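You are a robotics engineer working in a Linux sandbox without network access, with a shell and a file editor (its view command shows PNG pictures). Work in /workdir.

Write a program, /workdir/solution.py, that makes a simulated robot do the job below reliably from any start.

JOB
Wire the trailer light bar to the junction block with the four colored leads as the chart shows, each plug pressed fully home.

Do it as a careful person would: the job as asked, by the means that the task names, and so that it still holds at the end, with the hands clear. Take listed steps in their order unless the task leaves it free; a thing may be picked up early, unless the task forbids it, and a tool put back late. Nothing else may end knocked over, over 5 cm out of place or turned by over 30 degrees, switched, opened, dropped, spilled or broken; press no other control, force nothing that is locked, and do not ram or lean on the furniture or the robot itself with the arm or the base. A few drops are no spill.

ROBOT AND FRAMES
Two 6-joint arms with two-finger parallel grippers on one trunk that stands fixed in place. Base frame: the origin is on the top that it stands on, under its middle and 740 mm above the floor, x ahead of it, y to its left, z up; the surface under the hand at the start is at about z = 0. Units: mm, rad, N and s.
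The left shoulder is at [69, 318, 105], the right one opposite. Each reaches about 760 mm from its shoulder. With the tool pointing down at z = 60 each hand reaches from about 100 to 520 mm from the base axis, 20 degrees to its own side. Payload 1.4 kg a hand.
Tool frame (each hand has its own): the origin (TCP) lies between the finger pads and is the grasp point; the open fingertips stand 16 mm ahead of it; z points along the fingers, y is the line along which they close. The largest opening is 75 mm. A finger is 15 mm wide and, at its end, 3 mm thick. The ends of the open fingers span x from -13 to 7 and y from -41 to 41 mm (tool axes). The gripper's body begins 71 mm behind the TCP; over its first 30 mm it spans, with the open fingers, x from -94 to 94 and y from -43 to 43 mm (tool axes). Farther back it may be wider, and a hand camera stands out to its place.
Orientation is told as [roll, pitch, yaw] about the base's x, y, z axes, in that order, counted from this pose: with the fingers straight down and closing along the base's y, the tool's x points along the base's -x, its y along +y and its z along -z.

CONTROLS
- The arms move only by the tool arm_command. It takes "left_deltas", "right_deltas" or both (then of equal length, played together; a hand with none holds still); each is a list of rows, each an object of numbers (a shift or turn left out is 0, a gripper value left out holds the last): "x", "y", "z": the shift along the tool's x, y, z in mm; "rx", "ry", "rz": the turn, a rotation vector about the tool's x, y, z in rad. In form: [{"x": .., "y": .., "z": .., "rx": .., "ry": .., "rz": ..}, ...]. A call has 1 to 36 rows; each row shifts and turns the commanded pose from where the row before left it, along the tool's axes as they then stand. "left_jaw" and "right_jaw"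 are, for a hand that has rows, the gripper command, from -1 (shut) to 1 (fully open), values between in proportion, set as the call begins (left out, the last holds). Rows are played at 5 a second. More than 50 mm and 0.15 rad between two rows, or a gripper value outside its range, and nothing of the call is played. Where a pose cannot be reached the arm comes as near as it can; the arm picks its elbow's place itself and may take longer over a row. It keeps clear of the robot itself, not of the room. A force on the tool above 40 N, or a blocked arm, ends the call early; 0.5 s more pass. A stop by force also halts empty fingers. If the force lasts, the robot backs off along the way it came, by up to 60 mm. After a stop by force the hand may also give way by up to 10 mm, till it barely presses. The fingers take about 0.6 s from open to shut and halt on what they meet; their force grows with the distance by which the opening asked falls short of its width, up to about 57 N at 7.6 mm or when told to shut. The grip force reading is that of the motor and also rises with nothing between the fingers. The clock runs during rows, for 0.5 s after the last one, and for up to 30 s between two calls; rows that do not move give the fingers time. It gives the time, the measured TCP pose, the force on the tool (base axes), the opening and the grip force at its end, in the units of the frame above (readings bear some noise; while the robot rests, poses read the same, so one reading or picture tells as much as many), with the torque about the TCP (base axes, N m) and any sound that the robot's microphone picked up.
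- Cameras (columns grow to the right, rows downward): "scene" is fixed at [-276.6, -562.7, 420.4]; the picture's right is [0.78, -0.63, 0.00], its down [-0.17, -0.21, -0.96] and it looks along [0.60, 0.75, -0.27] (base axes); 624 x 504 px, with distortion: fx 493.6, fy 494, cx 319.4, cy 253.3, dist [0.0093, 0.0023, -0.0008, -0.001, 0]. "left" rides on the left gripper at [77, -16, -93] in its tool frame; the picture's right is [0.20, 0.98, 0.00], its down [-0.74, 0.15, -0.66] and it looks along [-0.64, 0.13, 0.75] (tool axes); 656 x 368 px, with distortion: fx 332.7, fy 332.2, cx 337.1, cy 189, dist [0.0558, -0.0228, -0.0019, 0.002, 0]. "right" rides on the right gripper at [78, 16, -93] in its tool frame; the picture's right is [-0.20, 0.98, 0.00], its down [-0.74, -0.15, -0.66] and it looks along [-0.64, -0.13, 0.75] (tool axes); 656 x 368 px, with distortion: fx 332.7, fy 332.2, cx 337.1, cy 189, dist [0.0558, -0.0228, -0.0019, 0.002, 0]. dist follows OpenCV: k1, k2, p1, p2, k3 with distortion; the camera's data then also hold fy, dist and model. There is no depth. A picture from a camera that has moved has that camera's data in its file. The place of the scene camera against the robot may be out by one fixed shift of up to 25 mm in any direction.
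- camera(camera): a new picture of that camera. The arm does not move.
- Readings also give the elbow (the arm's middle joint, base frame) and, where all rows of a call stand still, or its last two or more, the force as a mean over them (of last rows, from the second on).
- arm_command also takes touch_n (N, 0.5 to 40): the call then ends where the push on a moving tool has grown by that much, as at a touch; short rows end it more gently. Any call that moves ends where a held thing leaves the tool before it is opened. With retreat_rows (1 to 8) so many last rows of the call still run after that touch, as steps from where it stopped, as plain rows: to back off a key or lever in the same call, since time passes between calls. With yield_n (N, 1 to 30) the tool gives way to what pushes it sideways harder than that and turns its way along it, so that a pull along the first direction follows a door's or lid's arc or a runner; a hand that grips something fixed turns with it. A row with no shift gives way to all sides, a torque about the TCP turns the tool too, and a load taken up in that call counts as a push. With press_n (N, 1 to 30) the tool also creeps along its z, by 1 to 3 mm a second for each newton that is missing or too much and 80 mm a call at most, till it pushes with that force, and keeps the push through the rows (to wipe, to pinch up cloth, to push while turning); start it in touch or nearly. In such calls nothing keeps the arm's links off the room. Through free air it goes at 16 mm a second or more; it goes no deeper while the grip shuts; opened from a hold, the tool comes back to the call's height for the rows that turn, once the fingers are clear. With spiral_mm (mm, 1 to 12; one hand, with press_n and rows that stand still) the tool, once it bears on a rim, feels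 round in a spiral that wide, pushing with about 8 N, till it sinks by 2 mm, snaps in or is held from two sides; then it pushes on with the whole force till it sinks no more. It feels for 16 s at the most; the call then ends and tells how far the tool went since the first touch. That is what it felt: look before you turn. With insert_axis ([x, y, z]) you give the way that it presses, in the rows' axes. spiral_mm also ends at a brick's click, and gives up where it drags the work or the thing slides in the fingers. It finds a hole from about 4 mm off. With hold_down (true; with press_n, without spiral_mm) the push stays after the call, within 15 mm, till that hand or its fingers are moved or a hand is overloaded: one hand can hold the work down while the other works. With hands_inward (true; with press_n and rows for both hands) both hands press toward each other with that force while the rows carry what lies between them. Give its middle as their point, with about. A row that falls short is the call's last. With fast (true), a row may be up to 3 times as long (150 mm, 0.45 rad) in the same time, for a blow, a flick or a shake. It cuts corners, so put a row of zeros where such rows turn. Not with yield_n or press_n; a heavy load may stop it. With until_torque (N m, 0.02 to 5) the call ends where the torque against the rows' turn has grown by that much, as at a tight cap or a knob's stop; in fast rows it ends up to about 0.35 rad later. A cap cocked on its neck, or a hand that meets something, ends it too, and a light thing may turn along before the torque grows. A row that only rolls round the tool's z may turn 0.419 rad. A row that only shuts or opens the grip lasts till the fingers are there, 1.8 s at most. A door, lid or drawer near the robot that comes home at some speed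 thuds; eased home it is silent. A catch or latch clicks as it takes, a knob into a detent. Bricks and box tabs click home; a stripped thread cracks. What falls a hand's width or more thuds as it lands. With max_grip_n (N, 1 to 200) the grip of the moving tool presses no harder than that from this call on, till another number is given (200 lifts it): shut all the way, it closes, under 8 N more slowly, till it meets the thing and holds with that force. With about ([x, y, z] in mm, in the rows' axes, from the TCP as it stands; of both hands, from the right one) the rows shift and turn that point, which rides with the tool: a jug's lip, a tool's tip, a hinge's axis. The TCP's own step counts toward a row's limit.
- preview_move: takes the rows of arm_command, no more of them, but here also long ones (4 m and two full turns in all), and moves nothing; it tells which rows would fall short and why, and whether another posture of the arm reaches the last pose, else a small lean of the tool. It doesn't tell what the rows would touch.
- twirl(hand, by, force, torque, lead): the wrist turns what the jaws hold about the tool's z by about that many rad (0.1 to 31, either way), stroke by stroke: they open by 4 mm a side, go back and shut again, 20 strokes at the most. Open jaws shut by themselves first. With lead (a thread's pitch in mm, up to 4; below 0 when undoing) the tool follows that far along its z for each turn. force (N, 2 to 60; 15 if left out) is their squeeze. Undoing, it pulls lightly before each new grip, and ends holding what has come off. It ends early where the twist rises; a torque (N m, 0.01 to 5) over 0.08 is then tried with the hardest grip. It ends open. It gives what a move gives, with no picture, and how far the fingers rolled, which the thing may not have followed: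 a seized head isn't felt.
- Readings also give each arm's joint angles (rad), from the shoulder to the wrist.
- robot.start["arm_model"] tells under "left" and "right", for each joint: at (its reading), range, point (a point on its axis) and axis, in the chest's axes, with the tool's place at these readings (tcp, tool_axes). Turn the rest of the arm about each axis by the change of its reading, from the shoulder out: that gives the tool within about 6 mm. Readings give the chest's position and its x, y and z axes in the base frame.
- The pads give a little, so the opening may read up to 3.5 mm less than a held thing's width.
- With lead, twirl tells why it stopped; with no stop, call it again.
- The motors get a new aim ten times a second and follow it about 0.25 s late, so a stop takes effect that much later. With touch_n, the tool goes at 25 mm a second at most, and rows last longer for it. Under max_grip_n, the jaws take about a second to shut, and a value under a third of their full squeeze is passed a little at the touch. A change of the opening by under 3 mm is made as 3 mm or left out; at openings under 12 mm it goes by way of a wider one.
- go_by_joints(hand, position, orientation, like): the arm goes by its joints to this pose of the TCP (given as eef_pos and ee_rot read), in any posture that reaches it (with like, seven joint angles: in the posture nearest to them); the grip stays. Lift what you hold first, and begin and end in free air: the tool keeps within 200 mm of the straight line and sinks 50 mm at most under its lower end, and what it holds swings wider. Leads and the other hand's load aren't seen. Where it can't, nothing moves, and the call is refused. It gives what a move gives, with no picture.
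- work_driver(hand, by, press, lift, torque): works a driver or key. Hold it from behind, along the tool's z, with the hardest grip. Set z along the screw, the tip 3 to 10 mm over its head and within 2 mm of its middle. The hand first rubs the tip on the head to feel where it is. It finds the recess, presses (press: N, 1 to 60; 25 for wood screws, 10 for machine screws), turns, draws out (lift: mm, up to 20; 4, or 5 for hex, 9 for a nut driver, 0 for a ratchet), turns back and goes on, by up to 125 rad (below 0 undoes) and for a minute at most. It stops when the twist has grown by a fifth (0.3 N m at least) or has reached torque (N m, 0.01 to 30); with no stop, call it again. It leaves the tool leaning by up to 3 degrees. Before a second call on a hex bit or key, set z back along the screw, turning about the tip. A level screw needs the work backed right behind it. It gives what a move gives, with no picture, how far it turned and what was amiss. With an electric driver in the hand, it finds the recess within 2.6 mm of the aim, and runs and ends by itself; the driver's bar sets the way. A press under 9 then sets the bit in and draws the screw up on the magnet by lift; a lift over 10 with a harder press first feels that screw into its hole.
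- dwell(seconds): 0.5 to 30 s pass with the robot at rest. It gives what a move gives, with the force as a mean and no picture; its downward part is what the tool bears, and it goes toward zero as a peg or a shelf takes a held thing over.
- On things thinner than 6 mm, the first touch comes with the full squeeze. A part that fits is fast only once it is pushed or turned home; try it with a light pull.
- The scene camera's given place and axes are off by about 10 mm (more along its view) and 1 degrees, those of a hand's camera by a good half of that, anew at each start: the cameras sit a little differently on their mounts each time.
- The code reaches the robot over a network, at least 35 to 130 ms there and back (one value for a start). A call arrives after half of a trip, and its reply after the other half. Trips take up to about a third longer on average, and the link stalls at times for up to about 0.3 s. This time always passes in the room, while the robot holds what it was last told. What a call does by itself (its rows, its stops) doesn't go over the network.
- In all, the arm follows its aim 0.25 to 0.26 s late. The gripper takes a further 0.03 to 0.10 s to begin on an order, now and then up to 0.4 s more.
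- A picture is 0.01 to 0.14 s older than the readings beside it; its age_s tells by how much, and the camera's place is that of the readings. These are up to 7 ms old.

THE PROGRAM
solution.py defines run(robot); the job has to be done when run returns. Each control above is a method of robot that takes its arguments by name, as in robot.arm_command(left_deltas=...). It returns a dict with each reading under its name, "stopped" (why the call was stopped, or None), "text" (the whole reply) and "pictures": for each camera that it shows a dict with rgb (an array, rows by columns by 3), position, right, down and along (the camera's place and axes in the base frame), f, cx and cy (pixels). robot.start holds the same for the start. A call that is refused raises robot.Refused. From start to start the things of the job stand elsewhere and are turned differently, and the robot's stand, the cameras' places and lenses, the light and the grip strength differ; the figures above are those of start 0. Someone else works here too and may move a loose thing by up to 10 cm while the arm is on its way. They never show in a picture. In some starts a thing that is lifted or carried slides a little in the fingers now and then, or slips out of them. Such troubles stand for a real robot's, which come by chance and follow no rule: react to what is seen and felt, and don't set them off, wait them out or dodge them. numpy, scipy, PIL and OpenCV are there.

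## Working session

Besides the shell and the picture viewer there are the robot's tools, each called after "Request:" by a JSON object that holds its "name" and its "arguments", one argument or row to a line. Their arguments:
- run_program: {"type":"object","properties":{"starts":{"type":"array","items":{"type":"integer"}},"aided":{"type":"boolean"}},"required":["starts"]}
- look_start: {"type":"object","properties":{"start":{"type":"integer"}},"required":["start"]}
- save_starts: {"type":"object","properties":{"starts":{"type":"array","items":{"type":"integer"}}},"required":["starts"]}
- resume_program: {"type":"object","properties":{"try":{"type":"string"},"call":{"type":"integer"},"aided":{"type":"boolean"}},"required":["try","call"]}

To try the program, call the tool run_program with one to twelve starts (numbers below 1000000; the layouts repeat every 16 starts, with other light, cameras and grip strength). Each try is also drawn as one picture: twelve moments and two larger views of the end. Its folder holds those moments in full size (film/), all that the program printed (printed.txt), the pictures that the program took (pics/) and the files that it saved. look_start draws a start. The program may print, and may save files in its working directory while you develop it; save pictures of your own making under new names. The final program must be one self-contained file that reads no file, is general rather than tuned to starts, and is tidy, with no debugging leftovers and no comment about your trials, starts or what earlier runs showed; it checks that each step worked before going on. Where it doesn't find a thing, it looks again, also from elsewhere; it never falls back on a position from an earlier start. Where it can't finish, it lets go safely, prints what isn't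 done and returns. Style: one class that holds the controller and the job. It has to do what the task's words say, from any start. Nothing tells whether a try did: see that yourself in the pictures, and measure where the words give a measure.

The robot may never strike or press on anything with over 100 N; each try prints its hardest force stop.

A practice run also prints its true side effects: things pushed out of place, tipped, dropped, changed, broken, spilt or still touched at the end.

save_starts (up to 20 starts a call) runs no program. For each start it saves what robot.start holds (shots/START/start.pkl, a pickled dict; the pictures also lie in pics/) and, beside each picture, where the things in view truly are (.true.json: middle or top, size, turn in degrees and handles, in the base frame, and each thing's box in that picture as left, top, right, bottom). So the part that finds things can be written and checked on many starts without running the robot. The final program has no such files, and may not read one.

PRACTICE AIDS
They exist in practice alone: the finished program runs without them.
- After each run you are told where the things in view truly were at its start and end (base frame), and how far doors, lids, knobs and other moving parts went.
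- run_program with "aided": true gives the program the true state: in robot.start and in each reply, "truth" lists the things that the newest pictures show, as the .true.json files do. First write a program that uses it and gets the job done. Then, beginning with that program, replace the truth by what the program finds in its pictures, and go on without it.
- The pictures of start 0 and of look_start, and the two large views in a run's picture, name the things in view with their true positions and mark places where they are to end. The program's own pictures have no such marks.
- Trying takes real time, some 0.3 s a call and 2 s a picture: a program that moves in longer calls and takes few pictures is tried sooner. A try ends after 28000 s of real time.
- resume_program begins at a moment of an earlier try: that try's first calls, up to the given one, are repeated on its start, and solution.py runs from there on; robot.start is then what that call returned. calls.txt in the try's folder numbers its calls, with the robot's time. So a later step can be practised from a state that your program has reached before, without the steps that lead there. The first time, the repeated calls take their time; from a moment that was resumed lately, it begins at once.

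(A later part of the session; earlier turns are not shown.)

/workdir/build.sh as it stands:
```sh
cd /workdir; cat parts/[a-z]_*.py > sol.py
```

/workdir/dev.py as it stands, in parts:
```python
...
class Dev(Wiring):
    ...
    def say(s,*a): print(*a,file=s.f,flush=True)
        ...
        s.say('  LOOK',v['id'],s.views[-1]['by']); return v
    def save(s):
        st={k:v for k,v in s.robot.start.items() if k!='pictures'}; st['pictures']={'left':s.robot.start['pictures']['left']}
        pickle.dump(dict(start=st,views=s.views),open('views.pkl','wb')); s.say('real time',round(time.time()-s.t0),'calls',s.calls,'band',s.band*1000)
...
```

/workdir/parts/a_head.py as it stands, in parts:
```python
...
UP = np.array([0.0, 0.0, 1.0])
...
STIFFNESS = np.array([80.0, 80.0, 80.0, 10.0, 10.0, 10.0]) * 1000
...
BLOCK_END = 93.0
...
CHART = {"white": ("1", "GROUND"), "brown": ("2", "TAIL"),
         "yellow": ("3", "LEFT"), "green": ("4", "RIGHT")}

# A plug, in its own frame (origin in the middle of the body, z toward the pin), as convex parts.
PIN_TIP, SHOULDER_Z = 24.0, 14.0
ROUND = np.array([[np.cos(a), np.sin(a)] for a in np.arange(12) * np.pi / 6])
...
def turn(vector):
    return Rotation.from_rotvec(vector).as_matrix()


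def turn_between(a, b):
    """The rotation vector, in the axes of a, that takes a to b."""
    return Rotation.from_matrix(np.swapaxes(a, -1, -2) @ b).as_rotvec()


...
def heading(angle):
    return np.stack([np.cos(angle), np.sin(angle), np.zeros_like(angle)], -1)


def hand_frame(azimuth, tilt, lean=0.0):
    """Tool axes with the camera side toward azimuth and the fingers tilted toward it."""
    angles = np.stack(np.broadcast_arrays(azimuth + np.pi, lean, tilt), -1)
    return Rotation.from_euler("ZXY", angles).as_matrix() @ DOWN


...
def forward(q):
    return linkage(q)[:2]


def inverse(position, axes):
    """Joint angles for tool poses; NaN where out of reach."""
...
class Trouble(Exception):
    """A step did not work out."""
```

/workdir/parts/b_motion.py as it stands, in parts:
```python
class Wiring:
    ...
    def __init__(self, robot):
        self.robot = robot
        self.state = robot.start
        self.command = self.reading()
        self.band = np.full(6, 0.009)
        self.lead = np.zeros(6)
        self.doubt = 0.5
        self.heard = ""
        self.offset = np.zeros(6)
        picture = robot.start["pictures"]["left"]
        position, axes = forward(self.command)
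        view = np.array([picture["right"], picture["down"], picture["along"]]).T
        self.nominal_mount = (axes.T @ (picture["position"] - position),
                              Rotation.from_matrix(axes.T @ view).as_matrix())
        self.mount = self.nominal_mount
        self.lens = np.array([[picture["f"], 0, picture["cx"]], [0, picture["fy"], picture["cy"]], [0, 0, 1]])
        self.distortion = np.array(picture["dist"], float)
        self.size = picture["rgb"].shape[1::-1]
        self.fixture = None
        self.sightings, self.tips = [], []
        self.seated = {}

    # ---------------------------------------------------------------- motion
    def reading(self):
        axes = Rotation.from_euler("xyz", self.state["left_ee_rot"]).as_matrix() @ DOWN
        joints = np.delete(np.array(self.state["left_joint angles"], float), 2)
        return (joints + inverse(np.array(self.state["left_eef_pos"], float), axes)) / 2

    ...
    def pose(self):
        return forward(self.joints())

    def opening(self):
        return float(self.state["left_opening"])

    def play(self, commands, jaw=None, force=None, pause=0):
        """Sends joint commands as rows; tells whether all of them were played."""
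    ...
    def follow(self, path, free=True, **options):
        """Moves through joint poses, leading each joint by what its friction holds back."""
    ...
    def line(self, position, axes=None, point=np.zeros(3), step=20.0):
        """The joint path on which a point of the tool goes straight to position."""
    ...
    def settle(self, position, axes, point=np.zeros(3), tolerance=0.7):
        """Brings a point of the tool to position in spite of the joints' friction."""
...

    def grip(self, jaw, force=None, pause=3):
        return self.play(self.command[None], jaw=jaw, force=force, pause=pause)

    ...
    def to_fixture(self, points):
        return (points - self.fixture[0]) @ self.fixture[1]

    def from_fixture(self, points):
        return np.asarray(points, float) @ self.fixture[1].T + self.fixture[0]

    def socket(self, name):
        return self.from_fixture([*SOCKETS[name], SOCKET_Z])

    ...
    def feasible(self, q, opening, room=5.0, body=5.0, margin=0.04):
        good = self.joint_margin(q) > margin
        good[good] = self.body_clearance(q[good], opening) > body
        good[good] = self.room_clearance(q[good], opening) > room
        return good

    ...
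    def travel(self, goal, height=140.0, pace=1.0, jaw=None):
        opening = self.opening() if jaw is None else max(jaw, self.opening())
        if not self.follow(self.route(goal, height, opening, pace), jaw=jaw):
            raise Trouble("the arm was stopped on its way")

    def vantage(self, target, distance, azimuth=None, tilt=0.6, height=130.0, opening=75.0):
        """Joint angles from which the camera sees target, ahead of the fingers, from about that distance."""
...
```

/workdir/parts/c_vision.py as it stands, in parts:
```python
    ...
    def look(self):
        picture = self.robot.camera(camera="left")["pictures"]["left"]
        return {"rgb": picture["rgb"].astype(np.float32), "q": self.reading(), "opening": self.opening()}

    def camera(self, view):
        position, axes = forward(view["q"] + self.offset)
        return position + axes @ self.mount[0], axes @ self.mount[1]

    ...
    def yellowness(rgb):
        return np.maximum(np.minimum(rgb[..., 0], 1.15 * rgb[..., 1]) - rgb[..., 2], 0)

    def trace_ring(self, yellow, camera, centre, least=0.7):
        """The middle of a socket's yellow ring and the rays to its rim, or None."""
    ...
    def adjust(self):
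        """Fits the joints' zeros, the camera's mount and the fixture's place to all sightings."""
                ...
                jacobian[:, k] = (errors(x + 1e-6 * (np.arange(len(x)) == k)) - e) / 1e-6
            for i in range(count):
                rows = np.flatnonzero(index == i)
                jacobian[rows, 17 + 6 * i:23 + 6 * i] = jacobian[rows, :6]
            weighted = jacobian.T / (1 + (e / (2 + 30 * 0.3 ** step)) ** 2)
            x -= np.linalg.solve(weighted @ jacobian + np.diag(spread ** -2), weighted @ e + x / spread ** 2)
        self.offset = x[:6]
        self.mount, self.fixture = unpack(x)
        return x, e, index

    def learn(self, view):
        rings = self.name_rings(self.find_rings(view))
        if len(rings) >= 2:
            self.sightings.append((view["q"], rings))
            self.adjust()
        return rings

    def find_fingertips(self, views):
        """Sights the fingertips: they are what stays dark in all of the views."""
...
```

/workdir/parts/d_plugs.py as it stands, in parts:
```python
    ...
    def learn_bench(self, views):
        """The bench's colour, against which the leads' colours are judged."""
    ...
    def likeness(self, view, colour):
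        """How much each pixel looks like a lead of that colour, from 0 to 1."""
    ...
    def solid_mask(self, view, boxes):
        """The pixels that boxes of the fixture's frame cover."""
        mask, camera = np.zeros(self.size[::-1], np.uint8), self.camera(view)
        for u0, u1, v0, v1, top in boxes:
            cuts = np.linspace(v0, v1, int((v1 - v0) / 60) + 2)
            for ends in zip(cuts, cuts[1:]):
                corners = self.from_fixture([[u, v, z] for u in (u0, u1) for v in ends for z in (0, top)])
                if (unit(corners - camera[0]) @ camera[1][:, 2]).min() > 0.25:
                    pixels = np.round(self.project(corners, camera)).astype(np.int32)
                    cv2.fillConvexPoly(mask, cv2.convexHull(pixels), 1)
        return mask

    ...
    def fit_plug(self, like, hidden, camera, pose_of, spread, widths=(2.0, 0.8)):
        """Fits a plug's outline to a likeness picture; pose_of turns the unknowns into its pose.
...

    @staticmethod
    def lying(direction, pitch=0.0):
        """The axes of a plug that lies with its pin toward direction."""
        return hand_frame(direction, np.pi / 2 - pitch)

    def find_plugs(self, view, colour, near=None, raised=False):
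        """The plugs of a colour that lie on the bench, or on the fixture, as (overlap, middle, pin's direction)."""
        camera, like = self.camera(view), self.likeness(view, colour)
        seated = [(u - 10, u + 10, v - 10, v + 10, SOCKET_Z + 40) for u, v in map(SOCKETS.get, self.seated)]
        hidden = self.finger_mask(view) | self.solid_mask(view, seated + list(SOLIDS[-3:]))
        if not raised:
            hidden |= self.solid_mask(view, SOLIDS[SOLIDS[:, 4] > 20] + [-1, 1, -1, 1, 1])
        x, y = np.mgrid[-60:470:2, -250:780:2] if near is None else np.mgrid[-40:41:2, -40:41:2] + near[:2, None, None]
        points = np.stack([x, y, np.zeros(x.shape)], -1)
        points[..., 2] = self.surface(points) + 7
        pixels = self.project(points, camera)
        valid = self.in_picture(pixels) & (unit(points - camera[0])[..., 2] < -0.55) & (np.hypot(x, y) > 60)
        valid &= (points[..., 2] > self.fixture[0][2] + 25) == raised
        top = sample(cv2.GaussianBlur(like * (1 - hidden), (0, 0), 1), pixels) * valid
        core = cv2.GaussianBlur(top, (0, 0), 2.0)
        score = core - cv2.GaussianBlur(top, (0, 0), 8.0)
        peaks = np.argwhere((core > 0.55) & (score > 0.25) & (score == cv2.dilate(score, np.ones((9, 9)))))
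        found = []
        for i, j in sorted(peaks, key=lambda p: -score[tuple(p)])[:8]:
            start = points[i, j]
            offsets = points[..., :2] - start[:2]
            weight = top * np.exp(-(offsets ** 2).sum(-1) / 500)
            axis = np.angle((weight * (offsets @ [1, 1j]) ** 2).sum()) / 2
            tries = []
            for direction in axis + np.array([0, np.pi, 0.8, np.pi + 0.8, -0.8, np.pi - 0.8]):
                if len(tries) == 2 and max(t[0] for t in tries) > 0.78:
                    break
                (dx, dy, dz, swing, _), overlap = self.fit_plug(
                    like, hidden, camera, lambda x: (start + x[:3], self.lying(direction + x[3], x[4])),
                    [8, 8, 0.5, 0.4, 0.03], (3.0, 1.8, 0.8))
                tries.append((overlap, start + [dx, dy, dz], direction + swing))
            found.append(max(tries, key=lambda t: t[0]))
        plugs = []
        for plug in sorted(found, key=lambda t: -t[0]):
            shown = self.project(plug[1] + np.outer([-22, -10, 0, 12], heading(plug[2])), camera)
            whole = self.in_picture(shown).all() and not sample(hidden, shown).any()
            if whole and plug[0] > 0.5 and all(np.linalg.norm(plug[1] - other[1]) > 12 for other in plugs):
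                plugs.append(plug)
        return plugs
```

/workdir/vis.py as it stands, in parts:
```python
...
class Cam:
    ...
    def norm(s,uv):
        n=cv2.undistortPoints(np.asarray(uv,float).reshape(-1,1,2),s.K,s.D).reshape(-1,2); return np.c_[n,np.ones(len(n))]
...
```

View /workdir/tmp/m.png

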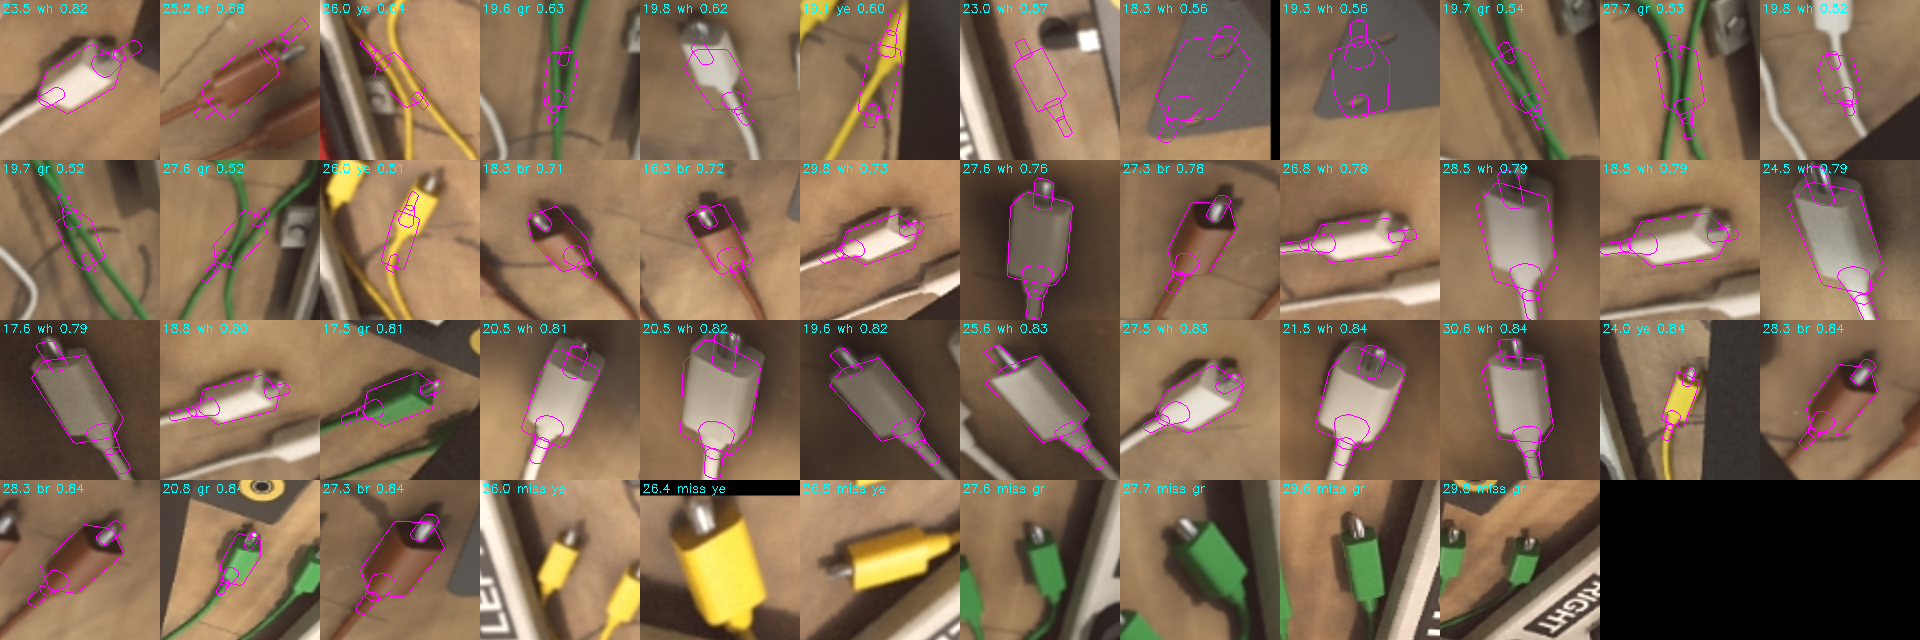

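```bash
cd /workdir && python - <<'E'
s=open('parts/d_plugs.py').read()
s=s.replace("for v in ends for z in (0, top)])","for v in ends for z in (9, top)])")
i=s.index("            tries = []"); j=s.index("        plugs = []")
s=s[:i]+'''            best = max((attempt(start, axis + swing) for swing in (0, np.pi)), key=lambda t: t[0])
            if 0.4 < best[0] < 0.8:
                best = max([best] + [attempt(start, axis + swing) for swing in (0.9, 2.2, -0.9, -2.2)], key=lambda t: t[0])
            if best[0] > 0.5:
                best = max(best, attempt(best[1], best[2] + np.pi), key=lambda t: t[0])
            found.append(best)
'''+s[j:]
s=s.replace('''        found = []
''','''
        def attempt(middle, direction):
            fit, overlap = self.fit_plug(like, hidden, camera, lambda x: (middle + x[:3], self.lying(direction + x[3], x[4])),
                                         [8, 8, 0.5, 0.4, 0.03], (3.0, 1.8, 0.8))
            return overlap, middle + fit[:3], direction + fit[3]

        found = []
''')
s=s.replace("np.outer([-22, -10, 0, 12]","np.outer([-12, 0, 12]").replace("plug[0] > 0.5 and all","plug[0] > 0.66 and all")
s+='''    @staticmethod
    def held(hold):
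        """A plug's pose in the tool frame from its x, its z and its angle from the fingers toward the camera."""
        return np.array([hold[0], 0, hold[1]]), turn([0, hold[2], 0])

    def see_hold(self, view, colour, guess, spread=(4, 4, 0.25)):
        """How the plug sits between the fingers, and how well that fits the picture."""
        like = self.likeness(view, colour)
        hidden = np.zeros(self.size[::-1], np.uint8)

        def pose_of(x):
            centre, axes = self.held(guess + x[:3])
            return centre + [0, x[3], 0], axes

        fit, overlap = self.fit_plug(like, hidden, self.mount, pose_of, [*spread, 0.15], (2.5, 1.2, 0.6))
        return guess + fit[:3], overlap

'''
open('parts/d_plugs.py','w').write(s)
s=open('parts/c_vision.py').read()
s=s.replace("        return x, e, index\n","")
open('parts/c_vision.py','w').write(s)
s=open('parts/b_motion.py').read()
s=s.replace("        self.seated = {}\n","        self.bench = None\n        self.seated = {}\n        self.last_seen = {}\n")
s=s.replace('''    def grip(self''','''    def deflection(self, q, point, force):
        """How far the joints' aim must lie beyond q for a point of the tool to push with force."""
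        position, axes = forward(np.vstack([q, q + 1e-5 * np.eye(6)]))
        places = position + axes @ point
        return (places[1:] - places[0]) @ force / 1e-5 / STIFFNESS

    def where(self, point):
        position, axes = self.pose()
        return position + axes @ point

    def grip(self''')
open('parts/b_motion.py','w').write(s)
E
cat > parts/e_job.py <<'E'
    # --------------------------------------------------------------- the job

    def view_of(self, target, distance, jaw=None, **options):
        self.travel(self.vantage(np.asarray(target, float), distance, **options), TRANSIT, jaw=jaw)
        return self.look()

    def survey(self):
        """Finds the fixture and calibrates arm and camera on the sockets' rings."""
        views = []
        for x, y, azimuth in ((320, 250, -120), (320, 250, 120), (350, 100, 150), (350, 400, -150), (250, 250, 180)):
            views.append(self.view_of((x, y, 20), 330, jaw=75, azimuth=np.radians(azimuth)))
            if self.learn(views[-1]):
                break
        else:
            raise Trouble("the block and the bar were not found")
        for u, v, distance, azimuth, tilt in ((70, 70, 280, -90, 35), (0, 0, 200, -120, -10), (158, 0, 230, 180, -15),
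                                              (0, 0, 200, 120, -10), (70, -70, 280, 90, 35), (60, 0, 330, 120, 30)):
            views.append(self.view_of(self.from_fixture([u, v, 30]), distance, azimuth=np.radians(azimuth),
                                      tilt=np.radians(tilt), height=100))
            self.learn(views[-1])
        self.tips = self.find_fingertips(views)
        self.adjust()
        self.learn_bench(views)
        for view in views:
            self.note_plugs(view)

    def note_plugs(self, view):
        for colour in CHART:
            plugs = self.find_plugs(view, colour)
            if plugs:
                self.last_seen[colour] = np.mean([middle for _, middle, _ in plugs], 0)

    def search(self, colour):
        """Yields the loose plugs of a colour, view by view, nearest to where one was last seen first."""
        spots = self.from_fixture([[u, v, 0] for u, v in SEARCH_SPOTS])
        last = self.last_seen.get(colour)
        if last is not None:
            spots = np.vstack([last, spots[np.argsort(np.linalg.norm(spots - last, axis=1))]])
        for spot in spots:
            try:
                view = self.view_of(spot, 270, jaw=OPEN)
            except Trouble:
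                continue
            plugs = self.find_plugs(view, colour)
            if plugs:
                yield plugs

    def plan_grasp(self, middle, direction):
        """The best way to take a lying plug, as (cost, place of the pinch, tool axes, plug's angle), or None."""
        grid = np.meshgrid([0, np.pi], [0, 0.2, -0.2, 0.4, -0.4], [0.55, 0.4, 0.2, 0, -0.25], [0, 0.15, -0.15, 0.3, -0.3], [0, 3, -3])
        flips, swings, tilts, leans, shifts = (g.ravel() for g in grid)
        axes = hand_frame(direction + flips + swings, tilts, leans)
        place = middle - 4 * heading(direction) + np.outer(shifts, heading(direction + np.pi / 2))
        ends = np.array([[x, y, 16] for x in (6, -7) for y in (-9, 9)]) - PINCH
        place[:, 2] = middle[2] - 7 - (axes @ ends.T)[:, 2].min(1)
        cost = np.where(flips > 0, 3 + abs(tilts - 0.1), 2 * (0.55 - tilts)) + 2 * abs(swings) + 2 * abs(leans) + 0.08 * abs(shifts)
        good = (flips > 0) | (tilts >= 0)
        for rise in (0, 20, 50):
            q = inverse(place + rise * UP - axes @ PINCH, axes)
            good[good] = self.feasible(q[good], OPEN, room=0.5, body=4, margin=0.03)
        if not good.any():
            return None
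        k = np.flatnonzero(good)[cost[good].argmin()]
        return cost[k], place[k], axes[k], (-np.pi / 2 if flips[k] else np.pi / 2) - tilts[k]

    def pick(self, colour, middle, direction):
        """Takes a lying plug and lifts it a little; gives how it sits in the fingers."""
        plan = self.plan_grasp(middle, direction)
        for rise in (50, 22):
            _, place, axes, angle = plan
            goal = inverse(place + rise * UP - axes @ PINCH, axes)
            if rise == 50 or np.linalg.norm(turn_between(self.pose()[1], axes)) > 0.6:
                self.travel(goal, TRANSIT, jaw=OPEN)
            else:
                self.follow(self.line(place + rise * UP, axes, PINCH))
            plugs = self.find_plugs(self.look(), colour, near=middle)
            if not plugs:
                raise Trouble(f"the {colour} plug is not where it was")
            _, middle, direction = min(plugs, key=lambda plug: np.linalg.norm(plug[1] - middle))
            self.last_seen[colour] = middle
            plan = self.plan_grasp(middle, direction)
            if plan is None:
                raise Trouble(f"the {colour} plug is out of reach")
        _, place, axes, angle = plan
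        self.follow(self.line(place + 16 * UP, axes, PINCH))
        self.settle(place + 16 * UP, axes, PINCH, tolerance=1.2)
        self.follow(self.line(place - 2.5 * UP, axes, PINCH, step=6), free=False)
        self.grip(0, force=14, pause=5)
        if not 11 < self.opening() < 16:
            raise Trouble(f"the {colour} plug was missed")
        self.follow(self.line(place + 35 * UP, axes, PINCH, step=10))
        centre = PINCH + 4 * np.array([np.sin(angle), 0, np.cos(angle)])
        return self.check_hold(colour, np.array([centre[0], centre[2], angle]))

    def check_hold(self, colour, guess):
        if not 11 < self.opening() < 16:
            raise Trouble(f"the {colour} plug slipped out")
        hold, overlap = self.see_hold(self.look(), colour, guess)
        return hold

    def stand_up(self, colour, hold):
        """Turns the plug in the slackened fingers by easing it against an end wall of the block."""
        side = np.sign(self.to_fixture(self.where(PINCH))[1])
        inward = -side * self.fixture[1][:, 1]
        axes = hand_frame(np.arctan2(inward[1], inward[0]), -UPRIGHT)
        wall = self.from_fixture([-16, side * BLOCK_END, 0])
        start, end = wall - 34 * inward + 38 * UP, wall - 7 * inward + 42 * UP
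        self.travel(inverse(start - axes @ PINCH, axes), 70, pace=0.6)
        self.grip(0, force=2)
        path = self.line(end, axes, PINCH, step=3)
        push = self.deflection(path[-1], PINCH, inward)
        force = np.r_[np.linspace(0, 3, len(path)), np.linspace(3, 6, 5)]
        self.follow(np.vstack([path] + [path[-1]] * 5) + np.outer(force, push), free=False)
        self.look()
        self.grip(0, force=200)
        self.play(np.linspace(self.command, self.reading(), 4)[1:])
        self.follow(self.line(wall - 30 * inward + 60 * UP, axes, PINCH, step=10))
        centre = PINCH + 4 * np.array([np.sin(UPRIGHT), 0, np.cos(UPRIGHT)])
        return self.check_hold(colour, np.array([centre[0], centre[2], UPRIGHT]))

    def plan_insertion(self, name, hold, azimuth):
        """The tool axes that hold the plug upright over a socket, with the camera as near to azimuth as may be."""
        centre, plug_axes = self.held(hold)
        tip = centre + PIN_TIP * plug_axes[:, 2]
        azimuths = np.radians(np.arange(0, 360, 5))
        axes = hand_frame(azimuths, -hold[2])
        good = np.ones(len(azimuths), bool)
        for rise in (-14, 15, 60):
            q = inverse(self.socket(name) + rise * UP - axes @ tip, axes)
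            good[good] = self.feasible(q[good], OPEN, room=3, body=14, margin=0.12)
        if not good.any():
            raise Trouble(f"socket {name} is out of reach")
        return axes[good][abs(np.angle(np.exp(1j * (azimuths[good] - azimuth)))).argmin()], tip

    def insert(self, colour, name, hold):
        side = np.sign(self.to_fixture(self.where(PINCH))[1])
        axes, tip = self.plan_insertion(name, hold, np.radians(-130 * side))
        hole = self.socket(name)
        self.travel(inverse(hole + 14 * UP - axes @ tip, axes), TRANSIT, pace=0.7)
        view = self.look()
        self.check_hold(colour, hold)
        ring = self.trace_ring(self.yellowness(view["rgb"]), self.camera(view), hole, least=0.4)
        if ring is not None:
            hole = ring[0]
        self.follow(self.line(hole + 4 * UP, axes, tip, step=4))
        self.settle(hole + 4 * UP, axes, tip, tolerance=0.5)
        self.look()
        self.heard = ""
        self.follow(self.line(hole - 6 * UP, axes, tip, step=2), free=False)
        self.look()
        self.press(hole, axes, tip)
        self.grip(OPEN)
        self.seated[name] = colour
        self.follow(self.line(hole + 55 * UP, axes, tip, step=12))
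        self.look()

    def press(self, hole, axes, tip):
        goal = inverse(hole - 10 * UP - axes @ tip, axes)
        push = self.deflection(goal, tip, -UP)
        for force in (8, 16, 24, 30):
            self.play(np.linspace(self.command, goal - self.offset + force * push, 5)[1:])
            if "snap" in self.heard:
                break
        self.play(np.linspace(self.command, self.reading(), 6)[1:])
        self.lead = np.zeros(6)

    def connect(self, colour, name):
        for plugs in self.search(colour):
            plans = [(self.plan_grasp(middle, direction), middle, direction) for _, middle, direction in plugs]
            plans = [(plan[0] - 0.01 * abs(self.to_fixture(middle)[0] + 20), middle, direction)
                     for plan, middle, direction in plans if plan]
            if plans:
                _, middle, direction = min(plans, key=lambda plan: plan[0])
                break
        else:
            raise Trouble(f"no {colour} plug was found")
        hold = self.pick(colour, middle, direction)
        if hold[2] < 0:
            raise Trouble("reverse")
        hold = self.stand_up(colour, hold)
        self.insert(colour, name, hold)

    def run(self):
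        self.survey()
        for colour, name in ORDER:
            self.connect(colour, name)

E
python - <<'E'
s=open('/workdir/parts/a_head.py').read()
s=s.replace('''
# A plug, in its own''','''ORDER = (("yellow", "LEFT"), ("yellow", "3"), ("brown", "2"), ("brown", "TAIL"),
         ("green", "RIGHT"), ("green", "4"), ("white", "GROUND"), ("white", "1"))
SEARCH_SPOTS = ((-80, 170), (30, 190), (-80, -170), (30, -190), (55, 0), (-100, 0), (-20, 330), (-20, -330),
                (-180, 250), (-150, -300), (-100, 450), (0, -450))

OPEN, TRANSIT, UPRIGHT = 25.0, 140.0, 0.33
PINCH = np.array([0.0, 0.0, 11.0])

# A plug, in its own''')
open('/workdir/parts/a_head.py','w').write(s)
s=open('/workdir/dev.py').read()
s=s.replace("    def save(s):",'''    def shift(s): f=s.fixture[0]; return f-[259.5,270 if f[1]>245 else 220,0]
    def tr(s,colour): return [(np.array(t['centre'])+s.shift(),t.get('tilt')) for t in s.truth if 'plug' in t['name'] and colour in t['name']]
    def find_plugs(s,view,colour,**k):
        r=super().find_plugs(view,colour,**k)
        if sys._getframe(1).f_code.co_name!='note_plugs': s.say('  find',colour,[(round(o,2),c.round(0).tolist(),round(np.degrees(d)%360)) for o,c,d in r],'truth',[(c.round(0).tolist(),t) for c,t in s.tr(colour)])
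        return r
    def see_hold(s,view,colour,guess,**k):
        h,o=super().see_hold(view,colour,guess,**k); p,R=s.pose(); T=sorted(s.tr(colour),key=lambda t:np.linalg.norm(t[0]-p)); s.views[view['id']].update(colour=colour,guess=guess,hold=h)
        s.say('  HOLD',colour,h[:2].round(1),round(np.degrees(h[2]),1),'overlap',round(o,2),'tilt est',round(np.degrees(np.arccos(-(R@s.held(h)[1])[2,2])),1),'truth',((R.T@(T[0][0]-p)).round(1),T[0][1]) if T else ''); return h,o
    def pick(s,colour,middle,direction):
        pl=s.plan_grasp(middle,direction); s.say('PICK',colour,middle.round(),round(np.degrees(direction)%360),'cost',round(pl[0],2),'angle',round(np.degrees(pl[3]))); return super().pick(colour,middle,direction)
    def insert(s,colour,name,hold):
        s.say('INSERT',colour,name,s.socket(name).round(1)); r=super().insert(colour,name,hold); s.say('  after',[((c-s.socket(name)).round(1).tolist(),t) for c,t in s.tr(colour)]); return r
    def save(s):''')
s+='''
def main(robot,cls=Dev):
    w=cls(robot)
    try: w.run()
    except Exception: w.say(traceback.format_exc())
    w.save()
'''
open('/workdir/dev.py','w').write(s)
E
sh build.sh; cat > solution.py <<'E'
import sys; sys.path.insert(0,'/workdir')
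from dev import *
def run(robot): main(robot)
E
cat > last.sh <<'E'
R=$(ls -d /workdir/runs/*_start$1 | tail -1); echo $R; grep -v -e "$3zzzz" $R/log.txt | cut -c1-${2:-200}
E
```

```text
(no output)
```

Request:
{"name": "run_program", "arguments": {
  "starts": [17],
  "aided": true
}}

```text
start 17: the program ran to its end; ended at 65 s after 34 calls; force stops 0; side effects: bar lead yellow a is still touched; picture: runs/014_start17/film.png
truly, at the start (base frame, mm): white lamp lead middle [191.0, -41.0, 4.0]; white bullet plug middle [145.0, 84.0, 7.0], turned 14.0 degrees; white bullet plug middle [187.0, 91.0, 7.0], turned 18.0 degrees; brown lamp lead middle [132.0, 559.0, 3.0]; brown bullet plug middle [186.0, 438.0, 7.0], turned -176.0 degrees; brown bullet plug middle [221.0, 461.0, 7.0], turned 75.0 degrees; yellow lamp lead middle [287.0, 560.0, 3.0]; yellow bullet plug middle [264.0, 429.0, 7.0], turned 126.0 degrees; yellow bullet plug middle [306.0, 429.0, 7.0], turned 152.0 degrees; green lamp lead middle [258.0, -29.0, 3.0]
truly, at the end (base frame, mm): white lamp lead middle [191.0, -41.0, 4.0]; white bullet plug middle [145.0, 84.0, 7.0], turned 14.0 degrees; white bullet plug middle [187.0, 91.0, 7.0], turned 18.0 degrees; brown lamp lead middle [132.0, 559.0, 3.0]; brown bullet plug middle [186.0, 438.0, 7.0], turned -176.0 degrees; brown bullet plug middle [221.0, 461.0, 7.0], turned 75.0 degrees; yellow lamp lead middle [221.0, 505.0, 34.0]; yellow bullet plug middle [242.0, 396.0, 52.0], turned -90.0 degrees; yellow bullet plug middle [318.0, 416.0, 8.0], turned 31.0 degrees; green lamp lead middle [258.0, -29.0, 3.0]; light bar chart middle [596.0, 253.0, 133.0], turned -91.0 degrees
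```

```bash
cd /workdir && sh last.sh 17 190 | tail -n +15 | head -90
```

```text
  LOOK 6 view_of
   . 6 travel<view_of t 32.1 p [292.2 424.3 150.2] lag [  4.  14.  10. -11.   7.  -1.] F [1.2, -1.2, 1.4] o 24.8 0.0 
  LOOK 7 view_of
  find yellow [(np.float64(0.9), [290.0, 433.0, 6.0], 269)] truth [([290.0, 430.0, 6.0], 90), ([332.0, 430.0, 6.0], 90)]
PICK yellow [290. 433.   6.] 269 cost 0.3 angle 58
   . 26 travel<pick t 42.5 p [287.8 443.6  68.5] lag [ 4. 10.  8. -8.  4. 11.] F [0.4, 0.7, 1.7] o 24.8 0.1 
  LOOK 8 pick
  find yellow [(np.float64(0.89), [290.0, 432.0, 6.0], 269), (np.float64(0.77), [332.0, 431.0, 5.0], 271)] truth [([290.0, 430.0, 6.0], 90), ([332.0, 430.0, 6.0], 90)]
   . 2 pick<pick t 44.2 p [286.9 441.6  39.7] lag [10. 13.  3. -6. 11.  7.] F [-0.1, 1.6, 1.2] o 24.8 0.0 
  LOOK 9 pick
  find yellow [(np.float64(0.89), [290.0, 430.0, 7.0], 268)] truth [([290.0, 430.0, 6.0], 90), ([332.0, 430.0, 6.0], 90)]
   . 1 pick<pick t 45.5 p [287.9 440.4  34.2] lag [ 9. 12.  2. -7.  7. -0.] F [-0.7, 0.4, 1.2] o 24.8 0.1 
   . 4 pick<pick t 47.1 p [287.4 439.5  18.7] lag [  8.  16.  11. -21.   6.   8.] F [-0.7, 1.2, 5.0] o 24.8 0.1 
   . 1 grip<pick t 49.6 p [286.5 439.1  18.1] lag [  9.  15.  10. -23.   2.   7.] F [-0.4, 1.9, 2.4] o 14.5 9.4 
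   . 4 pick<pick t 51.0 p [289.7 440.7  52.4] lag [  7. -19.  -2.   3.  -7.   3.] F [0.5, 1.2, -0.8] o 14.5 9.1 
  LOOK 10 check_hold
  HOLD yellow [-0.9 16.7] 76.6 overlap 0.78 tilt est 108.3 truth (array([ 0.6,  0.8, 15.5]), 90)
   . 20 travel<stand_up t 55.8 p [268.3 395.   47.6] lag [ 11.  13.  10. -13.  10.   9.] F [-0.4, 0.6, 0.7] o 14.5 9.4 
   . 1 grip<stand_up t 57.1 p [267.6 394.6  47. ] lag [ 10.  14.   7. -11.  10.   7.] F [0.0, -0.2, 0.5] o 14.5 6.4 
   . 15 stand_up<connect t 60.7 p [267.1 367.6  50.1] lag [  24.   -6.    9.   46. -115.    9.] F [0.2, 8.3, -2.1] o 13.8 1.9 
  LOOK 11 stand_up
   . 1 grip<stand_up t 62.1 p [266.8 367.6  50.1] lag [  24.   -7.    9.   44. -116.    9.] F [0.7, 7.4, -1.4] o 13.1 58.6 
   . 3 stand_up<connect t 63.3 p [266.7 370.2  50.3] lag [  3.   0.   0.   3. -10.   1.] F [0.4, -0.5, 0.1] o 13.1 59.1 
   . 3 stand_up<connect t 64.5 p [268.1 389.1  66.7] lag [ -8.   5. -12.   5.  -5.  -9.] F [-0.2, -0.4, -0.8] o 13.1 59.1 
  LOOK 12 check_hold
  HOLD yellow [ 0.2 20.7] 9.4 overlap 0.58 tilt est 9.1 truth (array([-2.4,  0.4, 17.8]), 28)
INSERT yellow LEFT [443.7 420.4  38.6]
Traceback (most recent call last):
  File "/workdir/dev.py", line 53, in main
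    try: w.run()
         ~~~~~^^
  File "/workdir/sol.py", line 944, in run
    self.connect(colour, name)
    ~~~~~~~~~~~~^^^^^^^^^^^^^^
  File "/workdir/sol.py", line 939, in connect
    self.insert(colour, name, hold)
    ~~~~~~~~~~~^^^^^^^^^^^^^^^^^^^^
  File "/workdir/dev.py", line 40, in insert
    s.say('INSERT',colour,name,s.socket(name).round(1)); r=super().insert(colour,name,hold); s.say('  after',[((c-s.socket(name)).round(1).tolist(),t) for c,t in s.tr(colour)]); return r
                                                           ~~~~~~~~~~~~~~^^^^^^^^^^^^^^^^^^
  File "/workdir/sol.py", line 895, in insert
    axes, tip = self.plan_insertion(name, hold, np.radians(-130 * side))
                ~~~~~~~~~~~~~~~~~~~^^^^^^^^^^^^^^^^^^^^^^^^^^^^^^^^^^^^^
  File "/workdir/sol.py", line 890, in plan_insertion
    raise Trouble(f"socket {name} is out of reach")
sol.Trouble: socket LEFT is out of reach

real time 61 calls 20 band [ 6.703 11.128  9.081  7.063  8.051  7.377]
```

```bash
cd /workdir; ls; ls -la parts; wc -l parts/*; cat build.sh; cat parts/a_head.py
```

```text
__pycache__
ba0.py
ba1.py
build.sh
chk.py
dev.py
exp.py
last.sh
lay.py
lib.py
mont.py
parts
pics
runs
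sc.py
sc2.py
shots
sol.py
solution.py
start0
t1.py
t2.py
t3.py
t4.py
t5.py
t6.py
t7.py
tmp
vis.py
total 72
drwxr-xr-x 2 agent agent  4096 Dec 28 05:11 .
drwxr-xr-x 9 agent agent  4096 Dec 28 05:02 ..
-rw-r--r-- 1 agent agent  7376 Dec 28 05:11 a_head.py
-rw-r--r-- 1 agent agent 13033 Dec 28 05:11 b_motion.py
-rw-r--r-- 1 agent agent  9572 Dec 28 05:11 c_vision.py
-rw-r--r-- 1 agent agent  9041 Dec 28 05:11 d_plugs.py
-rw-r--r-- 1 agent agent  9531 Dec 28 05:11 e_job.py
-rw-r--r-- 1 agent agent    41 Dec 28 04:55 z_tail.py
  165 parts/a_head.py
  260 parts/b_motion.py
  172 parts/c_vision.py
  161 parts/d_plugs.py
  187 parts/e_job.py
    3 parts/z_tail.py
  948 total
cd /workdir; cat parts/[a-z]_*.py > sol.py
"""Wires the trailer light bar to the junction block with the left arm.

Each plug is found with the hand camera, picked off the bench, stood upright in
the fingers against the end of the block, and pressed into its socket.
"""
import cv2
import numpy as np
from scipy.ndimage import map_coordinates
from scipy.spatial.transform import Rotation

UP = np.array([0.0, 0.0, 1.0])
DOWN = np.diag([-1.0, 1.0, -1.0])

# The left arm: shoulder, link lengths, wrist point in the tool frame, joint ranges and stiffness.
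SHOULDER = np.array([60.0, 300.0, 105.0])
UPPER_ARM, FOREARM, WRIST_LINK, ELBOW_SET = 264.0, 252.3, 74.0, 0.2403
WRIST = np.array([-44.0, 0.0, -166.3])
LOWER = np.array([-2.583, -1.536, 0.035, -1.536, 0.035, -2.059])
UPPER = np.array([3.019, 2.059, 3.054, 1.536, 3.107, 2.059])
STIFFNESS = np.array([80.0, 80.0, 80.0, 10.0, 10.0, 10.0]) * 1000

# Spheres (x, y, z, radius) in the tool frame; those of a finger count y from its pad.
HAND = np.array([
    [83, -19, -104, 20], [44, -15, -117, 20], [-10, 25, -84, 22], [-10, -25, -84, 24],
    [-70, 25, -88, 25], [-70, -25, -88, 25], [-40, 0, -90, 30], [-44, 0, -135, 34]], float)
FINGER = np.array([
    [4, 1.5, 13, 2.5], [-5, 1.5, 13, 2.5], [3, 3, 2, 3.5], [-8, 3, 2, 3.5], [-19, 2, 2, 3],
    [1, 5, -12, 5], [-14, 4, -12, 5], [-32, 3, -12, 4], [-2, 8, -30, 8], [-25, 6, -30, 8],
    [-48, 4, -30, 6], [-7, 14, -54, 14], [-40, 10, -54, 13], [-70, 6, -54, 9]], float)
FINGER_SECTIONS = np.array([[[6, 0, 16], [6, 3, 16], [-6, 3, 16], [-6, 0, 16]],
                            [[7, 0, -8], [7, 8, -8], [-28, 4, -8], [-28, 0, -8]],
                            [[8, 0, -52], [8, 29, -52], [-80, 8, -52], [-80, 0, -52]],
                            [[8, 0, -70], [8, 29, -70], [-80, 8, -70], [-80, 0, -70]]], float)
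FINGERTIP = np.array([6.0, 1.65, 15.5])

# The fixture, in its own frame: origin between block sockets 2 and 3, x toward the bar.
SOCKET_Z, RING_RADIUS = 40.0, 9.5
SOCKETS = {"1": (0, 69), "2": (0, 23), "3": (0, -23), "4": (0, -69),
           "LEFT": (158, 150), "TAIL": (158, 50), "GROUND": (158, -50), "RIGHT": (158, -150)}
# Boxes (x from, x to, y from, y to, top): block, its tabs and feed cable, bar, socket boxes, lamps, feet, chart.
BLOCK_END = 93.0
SOLIDS = np.array([
    [-44, 18, -BLOCK_END, BLOCK_END, 40], [-25, -2, -113, 113, 7], [18, 52, -9, 9, 30],
    [90, 190, -365, 365, 26], [143, 173, -165, -135, 40], [143, 173, -65, -35, 40],
    [143, 173, 35, 65, 40], [143, 173, 135, 165, 40], [98, 185, 192, 362, 52], [98, 185, -362, -192, 52],
    [76, 90, 260, 292, 9], [76, 90, -292, -260, 9],
    [205, 450, -320, 320, 50], [230, 450, -320, 320, 140], [270, 450, -320, 320, 280]], float)
CHART = {"white": ("1", "GROUND"), "brown": ("2", "TAIL"),
         "yellow": ("3", "LEFT"), "green": ("4", "RIGHT")}

ORDER = (("yellow", "LEFT"), ("yellow", "3"), ("brown", "2"), ("brown", "TAIL"),
         ("green", "RIGHT"), ("green", "4"), ("white", "GROUND"), ("white", "1"))
SEARCH_SPOTS = ((-80, 170), (30, 190), (-80, -170), (30, -190), (55, 0), (-100, 0), (-20, 330), (-20, -330),
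                (-180, 250), (-150, -300), (-100, 450), (0, -450))

OPEN, TRANSIT, UPRIGHT = 25.0, 140.0, 0.33
PINCH = np.array([0.0, 0.0, 11.0])

# A plug, in its own frame (origin in the middle of the body, z toward the pin), as convex parts.
PIN_TIP, SHOULDER_Z = 24.0, 14.0
ROUND = np.array([[np.cos(a), np.sin(a)] for a in np.arange(12) * np.pi / 6])
SQUARE = np.array([[a * x, b * y] for x, y in ((7, 5.7), (5.7, 7)) for a in (-1, 1) for b in (-1, 1)])
PLUG = [np.array([[x, y, z] for outline, z in part for x, y in outline]) for part in (
    ((SQUARE, SHOULDER_Z), (SQUARE, -14)), ((4.4 * ROUND, -14), (2.6 * ROUND, -24)),
    ((2.2 * ROUND, -24), (2.2 * ROUND, -34)), ((2.5 * ROUND, SHOULDER_Z), (2.5 * ROUND, PIN_TIP - 0.7)))]


def turn(vector):
    return Rotation.from_rotvec(vector).as_matrix()


def turn_between(a, b):
    """The rotation vector, in the axes of a, that takes a to b."""
    return Rotation.from_matrix(np.swapaxes(a, -1, -2) @ b).as_rotvec()


def unit(v):
    return v / np.linalg.norm(v, axis=-1, keepdims=True)


def heading(angle):
    return np.stack([np.cos(angle), np.sin(angle), np.zeros_like(angle)], -1)


def hand_frame(azimuth, tilt, lean=0.0):
    """Tool axes with the camera side toward azimuth and the fingers tilted toward it."""
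    angles = np.stack(np.broadcast_arrays(azimuth + np.pi, lean, tilt), -1)
    return Rotation.from_euler("ZXY", angles).as_matrix() @ DOWN


def linkage(q):
    """Tool position and axes, then shoulder, elbow and wrist, for joint angles (..., 6)."""
    q = np.asarray(q, float)
    out = heading(-q[..., 0])
    side = np.cross(UP, out)

    def link(angle):
        return np.sin(angle)[..., None] * out + np.cos(angle)[..., None] * UP

    shoulder = SHOULDER + 20 * out
    elbow = shoulder + UPPER_ARM * link(q[..., 1])
    wrist = elbow + FOREARM * link(q[..., 1] + q[..., 2] - ELBOW_SET)
    last = link(q[..., 1:4].sum(-1))
    hinge = np.cross(side, last)
    z = last * np.sin(q[..., 4:5]) - side * np.cos(q[..., 4:5])
    x = hinge * np.cos(q[..., 5:6]) - np.cross(z, hinge) * np.sin(q[..., 5:6])
    axes = np.stack([x, np.cross(z, x), z], -1)
    return wrist + WRIST_LINK * last - axes @ WRIST, axes, shoulder, elbow, wrist


def forward(q):
    return linkage(q)[:2]


def inverse(position, axes):
    """Joint angles for tool poses; NaN where out of reach."""
    w = position + axes @ WRIST - SHOULDER
    azimuth = np.arctan2(w[..., 1], w[..., 0])
    out = heading(azimuth)
    side = np.cross(UP, out)
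    x, z = axes[..., 0], axes[..., 2]
    pitch = np.arctan2((z * out).sum(-1), z[..., 2]) % (2 * np.pi)
    last = np.sin(pitch)[..., None] * out + np.cos(pitch)[..., None] * UP
    hinge = np.cross(side, last)
    yaw = np.pi / 2 + np.arcsin(np.clip((z * side).sum(-1), -1, 1))
    roll = -np.arctan2((x * np.cross(z, hinge)).sum(-1), (x * hinge).sum(-1))
    w = w - WRIST_LINK * last - 20 * out
    reach, height = (w * out).sum(-1), w[..., 2]
    cosine = (reach ** 2 + height ** 2 - UPPER_ARM ** 2 - FOREARM ** 2) / (2 * UPPER_ARM * FOREARM)
    bend = np.arccos(np.where(abs(cosine) <= 1, cosine, np.nan))
    lift = np.arctan2(reach, height) - np.arctan2(FOREARM * np.sin(bend), UPPER_ARM + FOREARM * cosine)
    bend = bend + ELBOW_SET
    return np.stack([-azimuth, lift, bend, pitch - lift - bend, yaw, roll], -1)


def box_distance(points, low, high):
    d = np.maximum(low - points, points - high)
    return np.linalg.norm(np.maximum(d, 0), axis=-1) + np.minimum(d.max(-1), 0)


def segment_distance(points, a, b):
    d = b - a
    t = np.clip(((points - a) * d).sum(-1) / (d * d).sum(-1), 0, 1)
    return np.linalg.norm(points - a - t[..., None] * d, axis=-1)


def sample(image, pixels):
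    return map_coordinates(image, [pixels[..., 1], pixels[..., 0]], order=1, mode="nearest")


def ramp(value, zero, one):
    return np.clip((value - zero) / (one - zero), 0, 1)


def hull_distance(corners, pixels):
    """Signed distance of pixels from the convex hull of corners, negative inside."""
    hull = corners[cv2.convexHull(corners.astype(np.float32), returnPoints=False)[:, 0]]
    normals = unit(np.roll(hull, -1, 0) - hull + 1e-9)[:, ::-1] * [1, -1]
    return (pixels @ normals.T - (normals * hull).sum(1)).max(-1)


class Trouble(Exception):
    """A step did not work out."""
```

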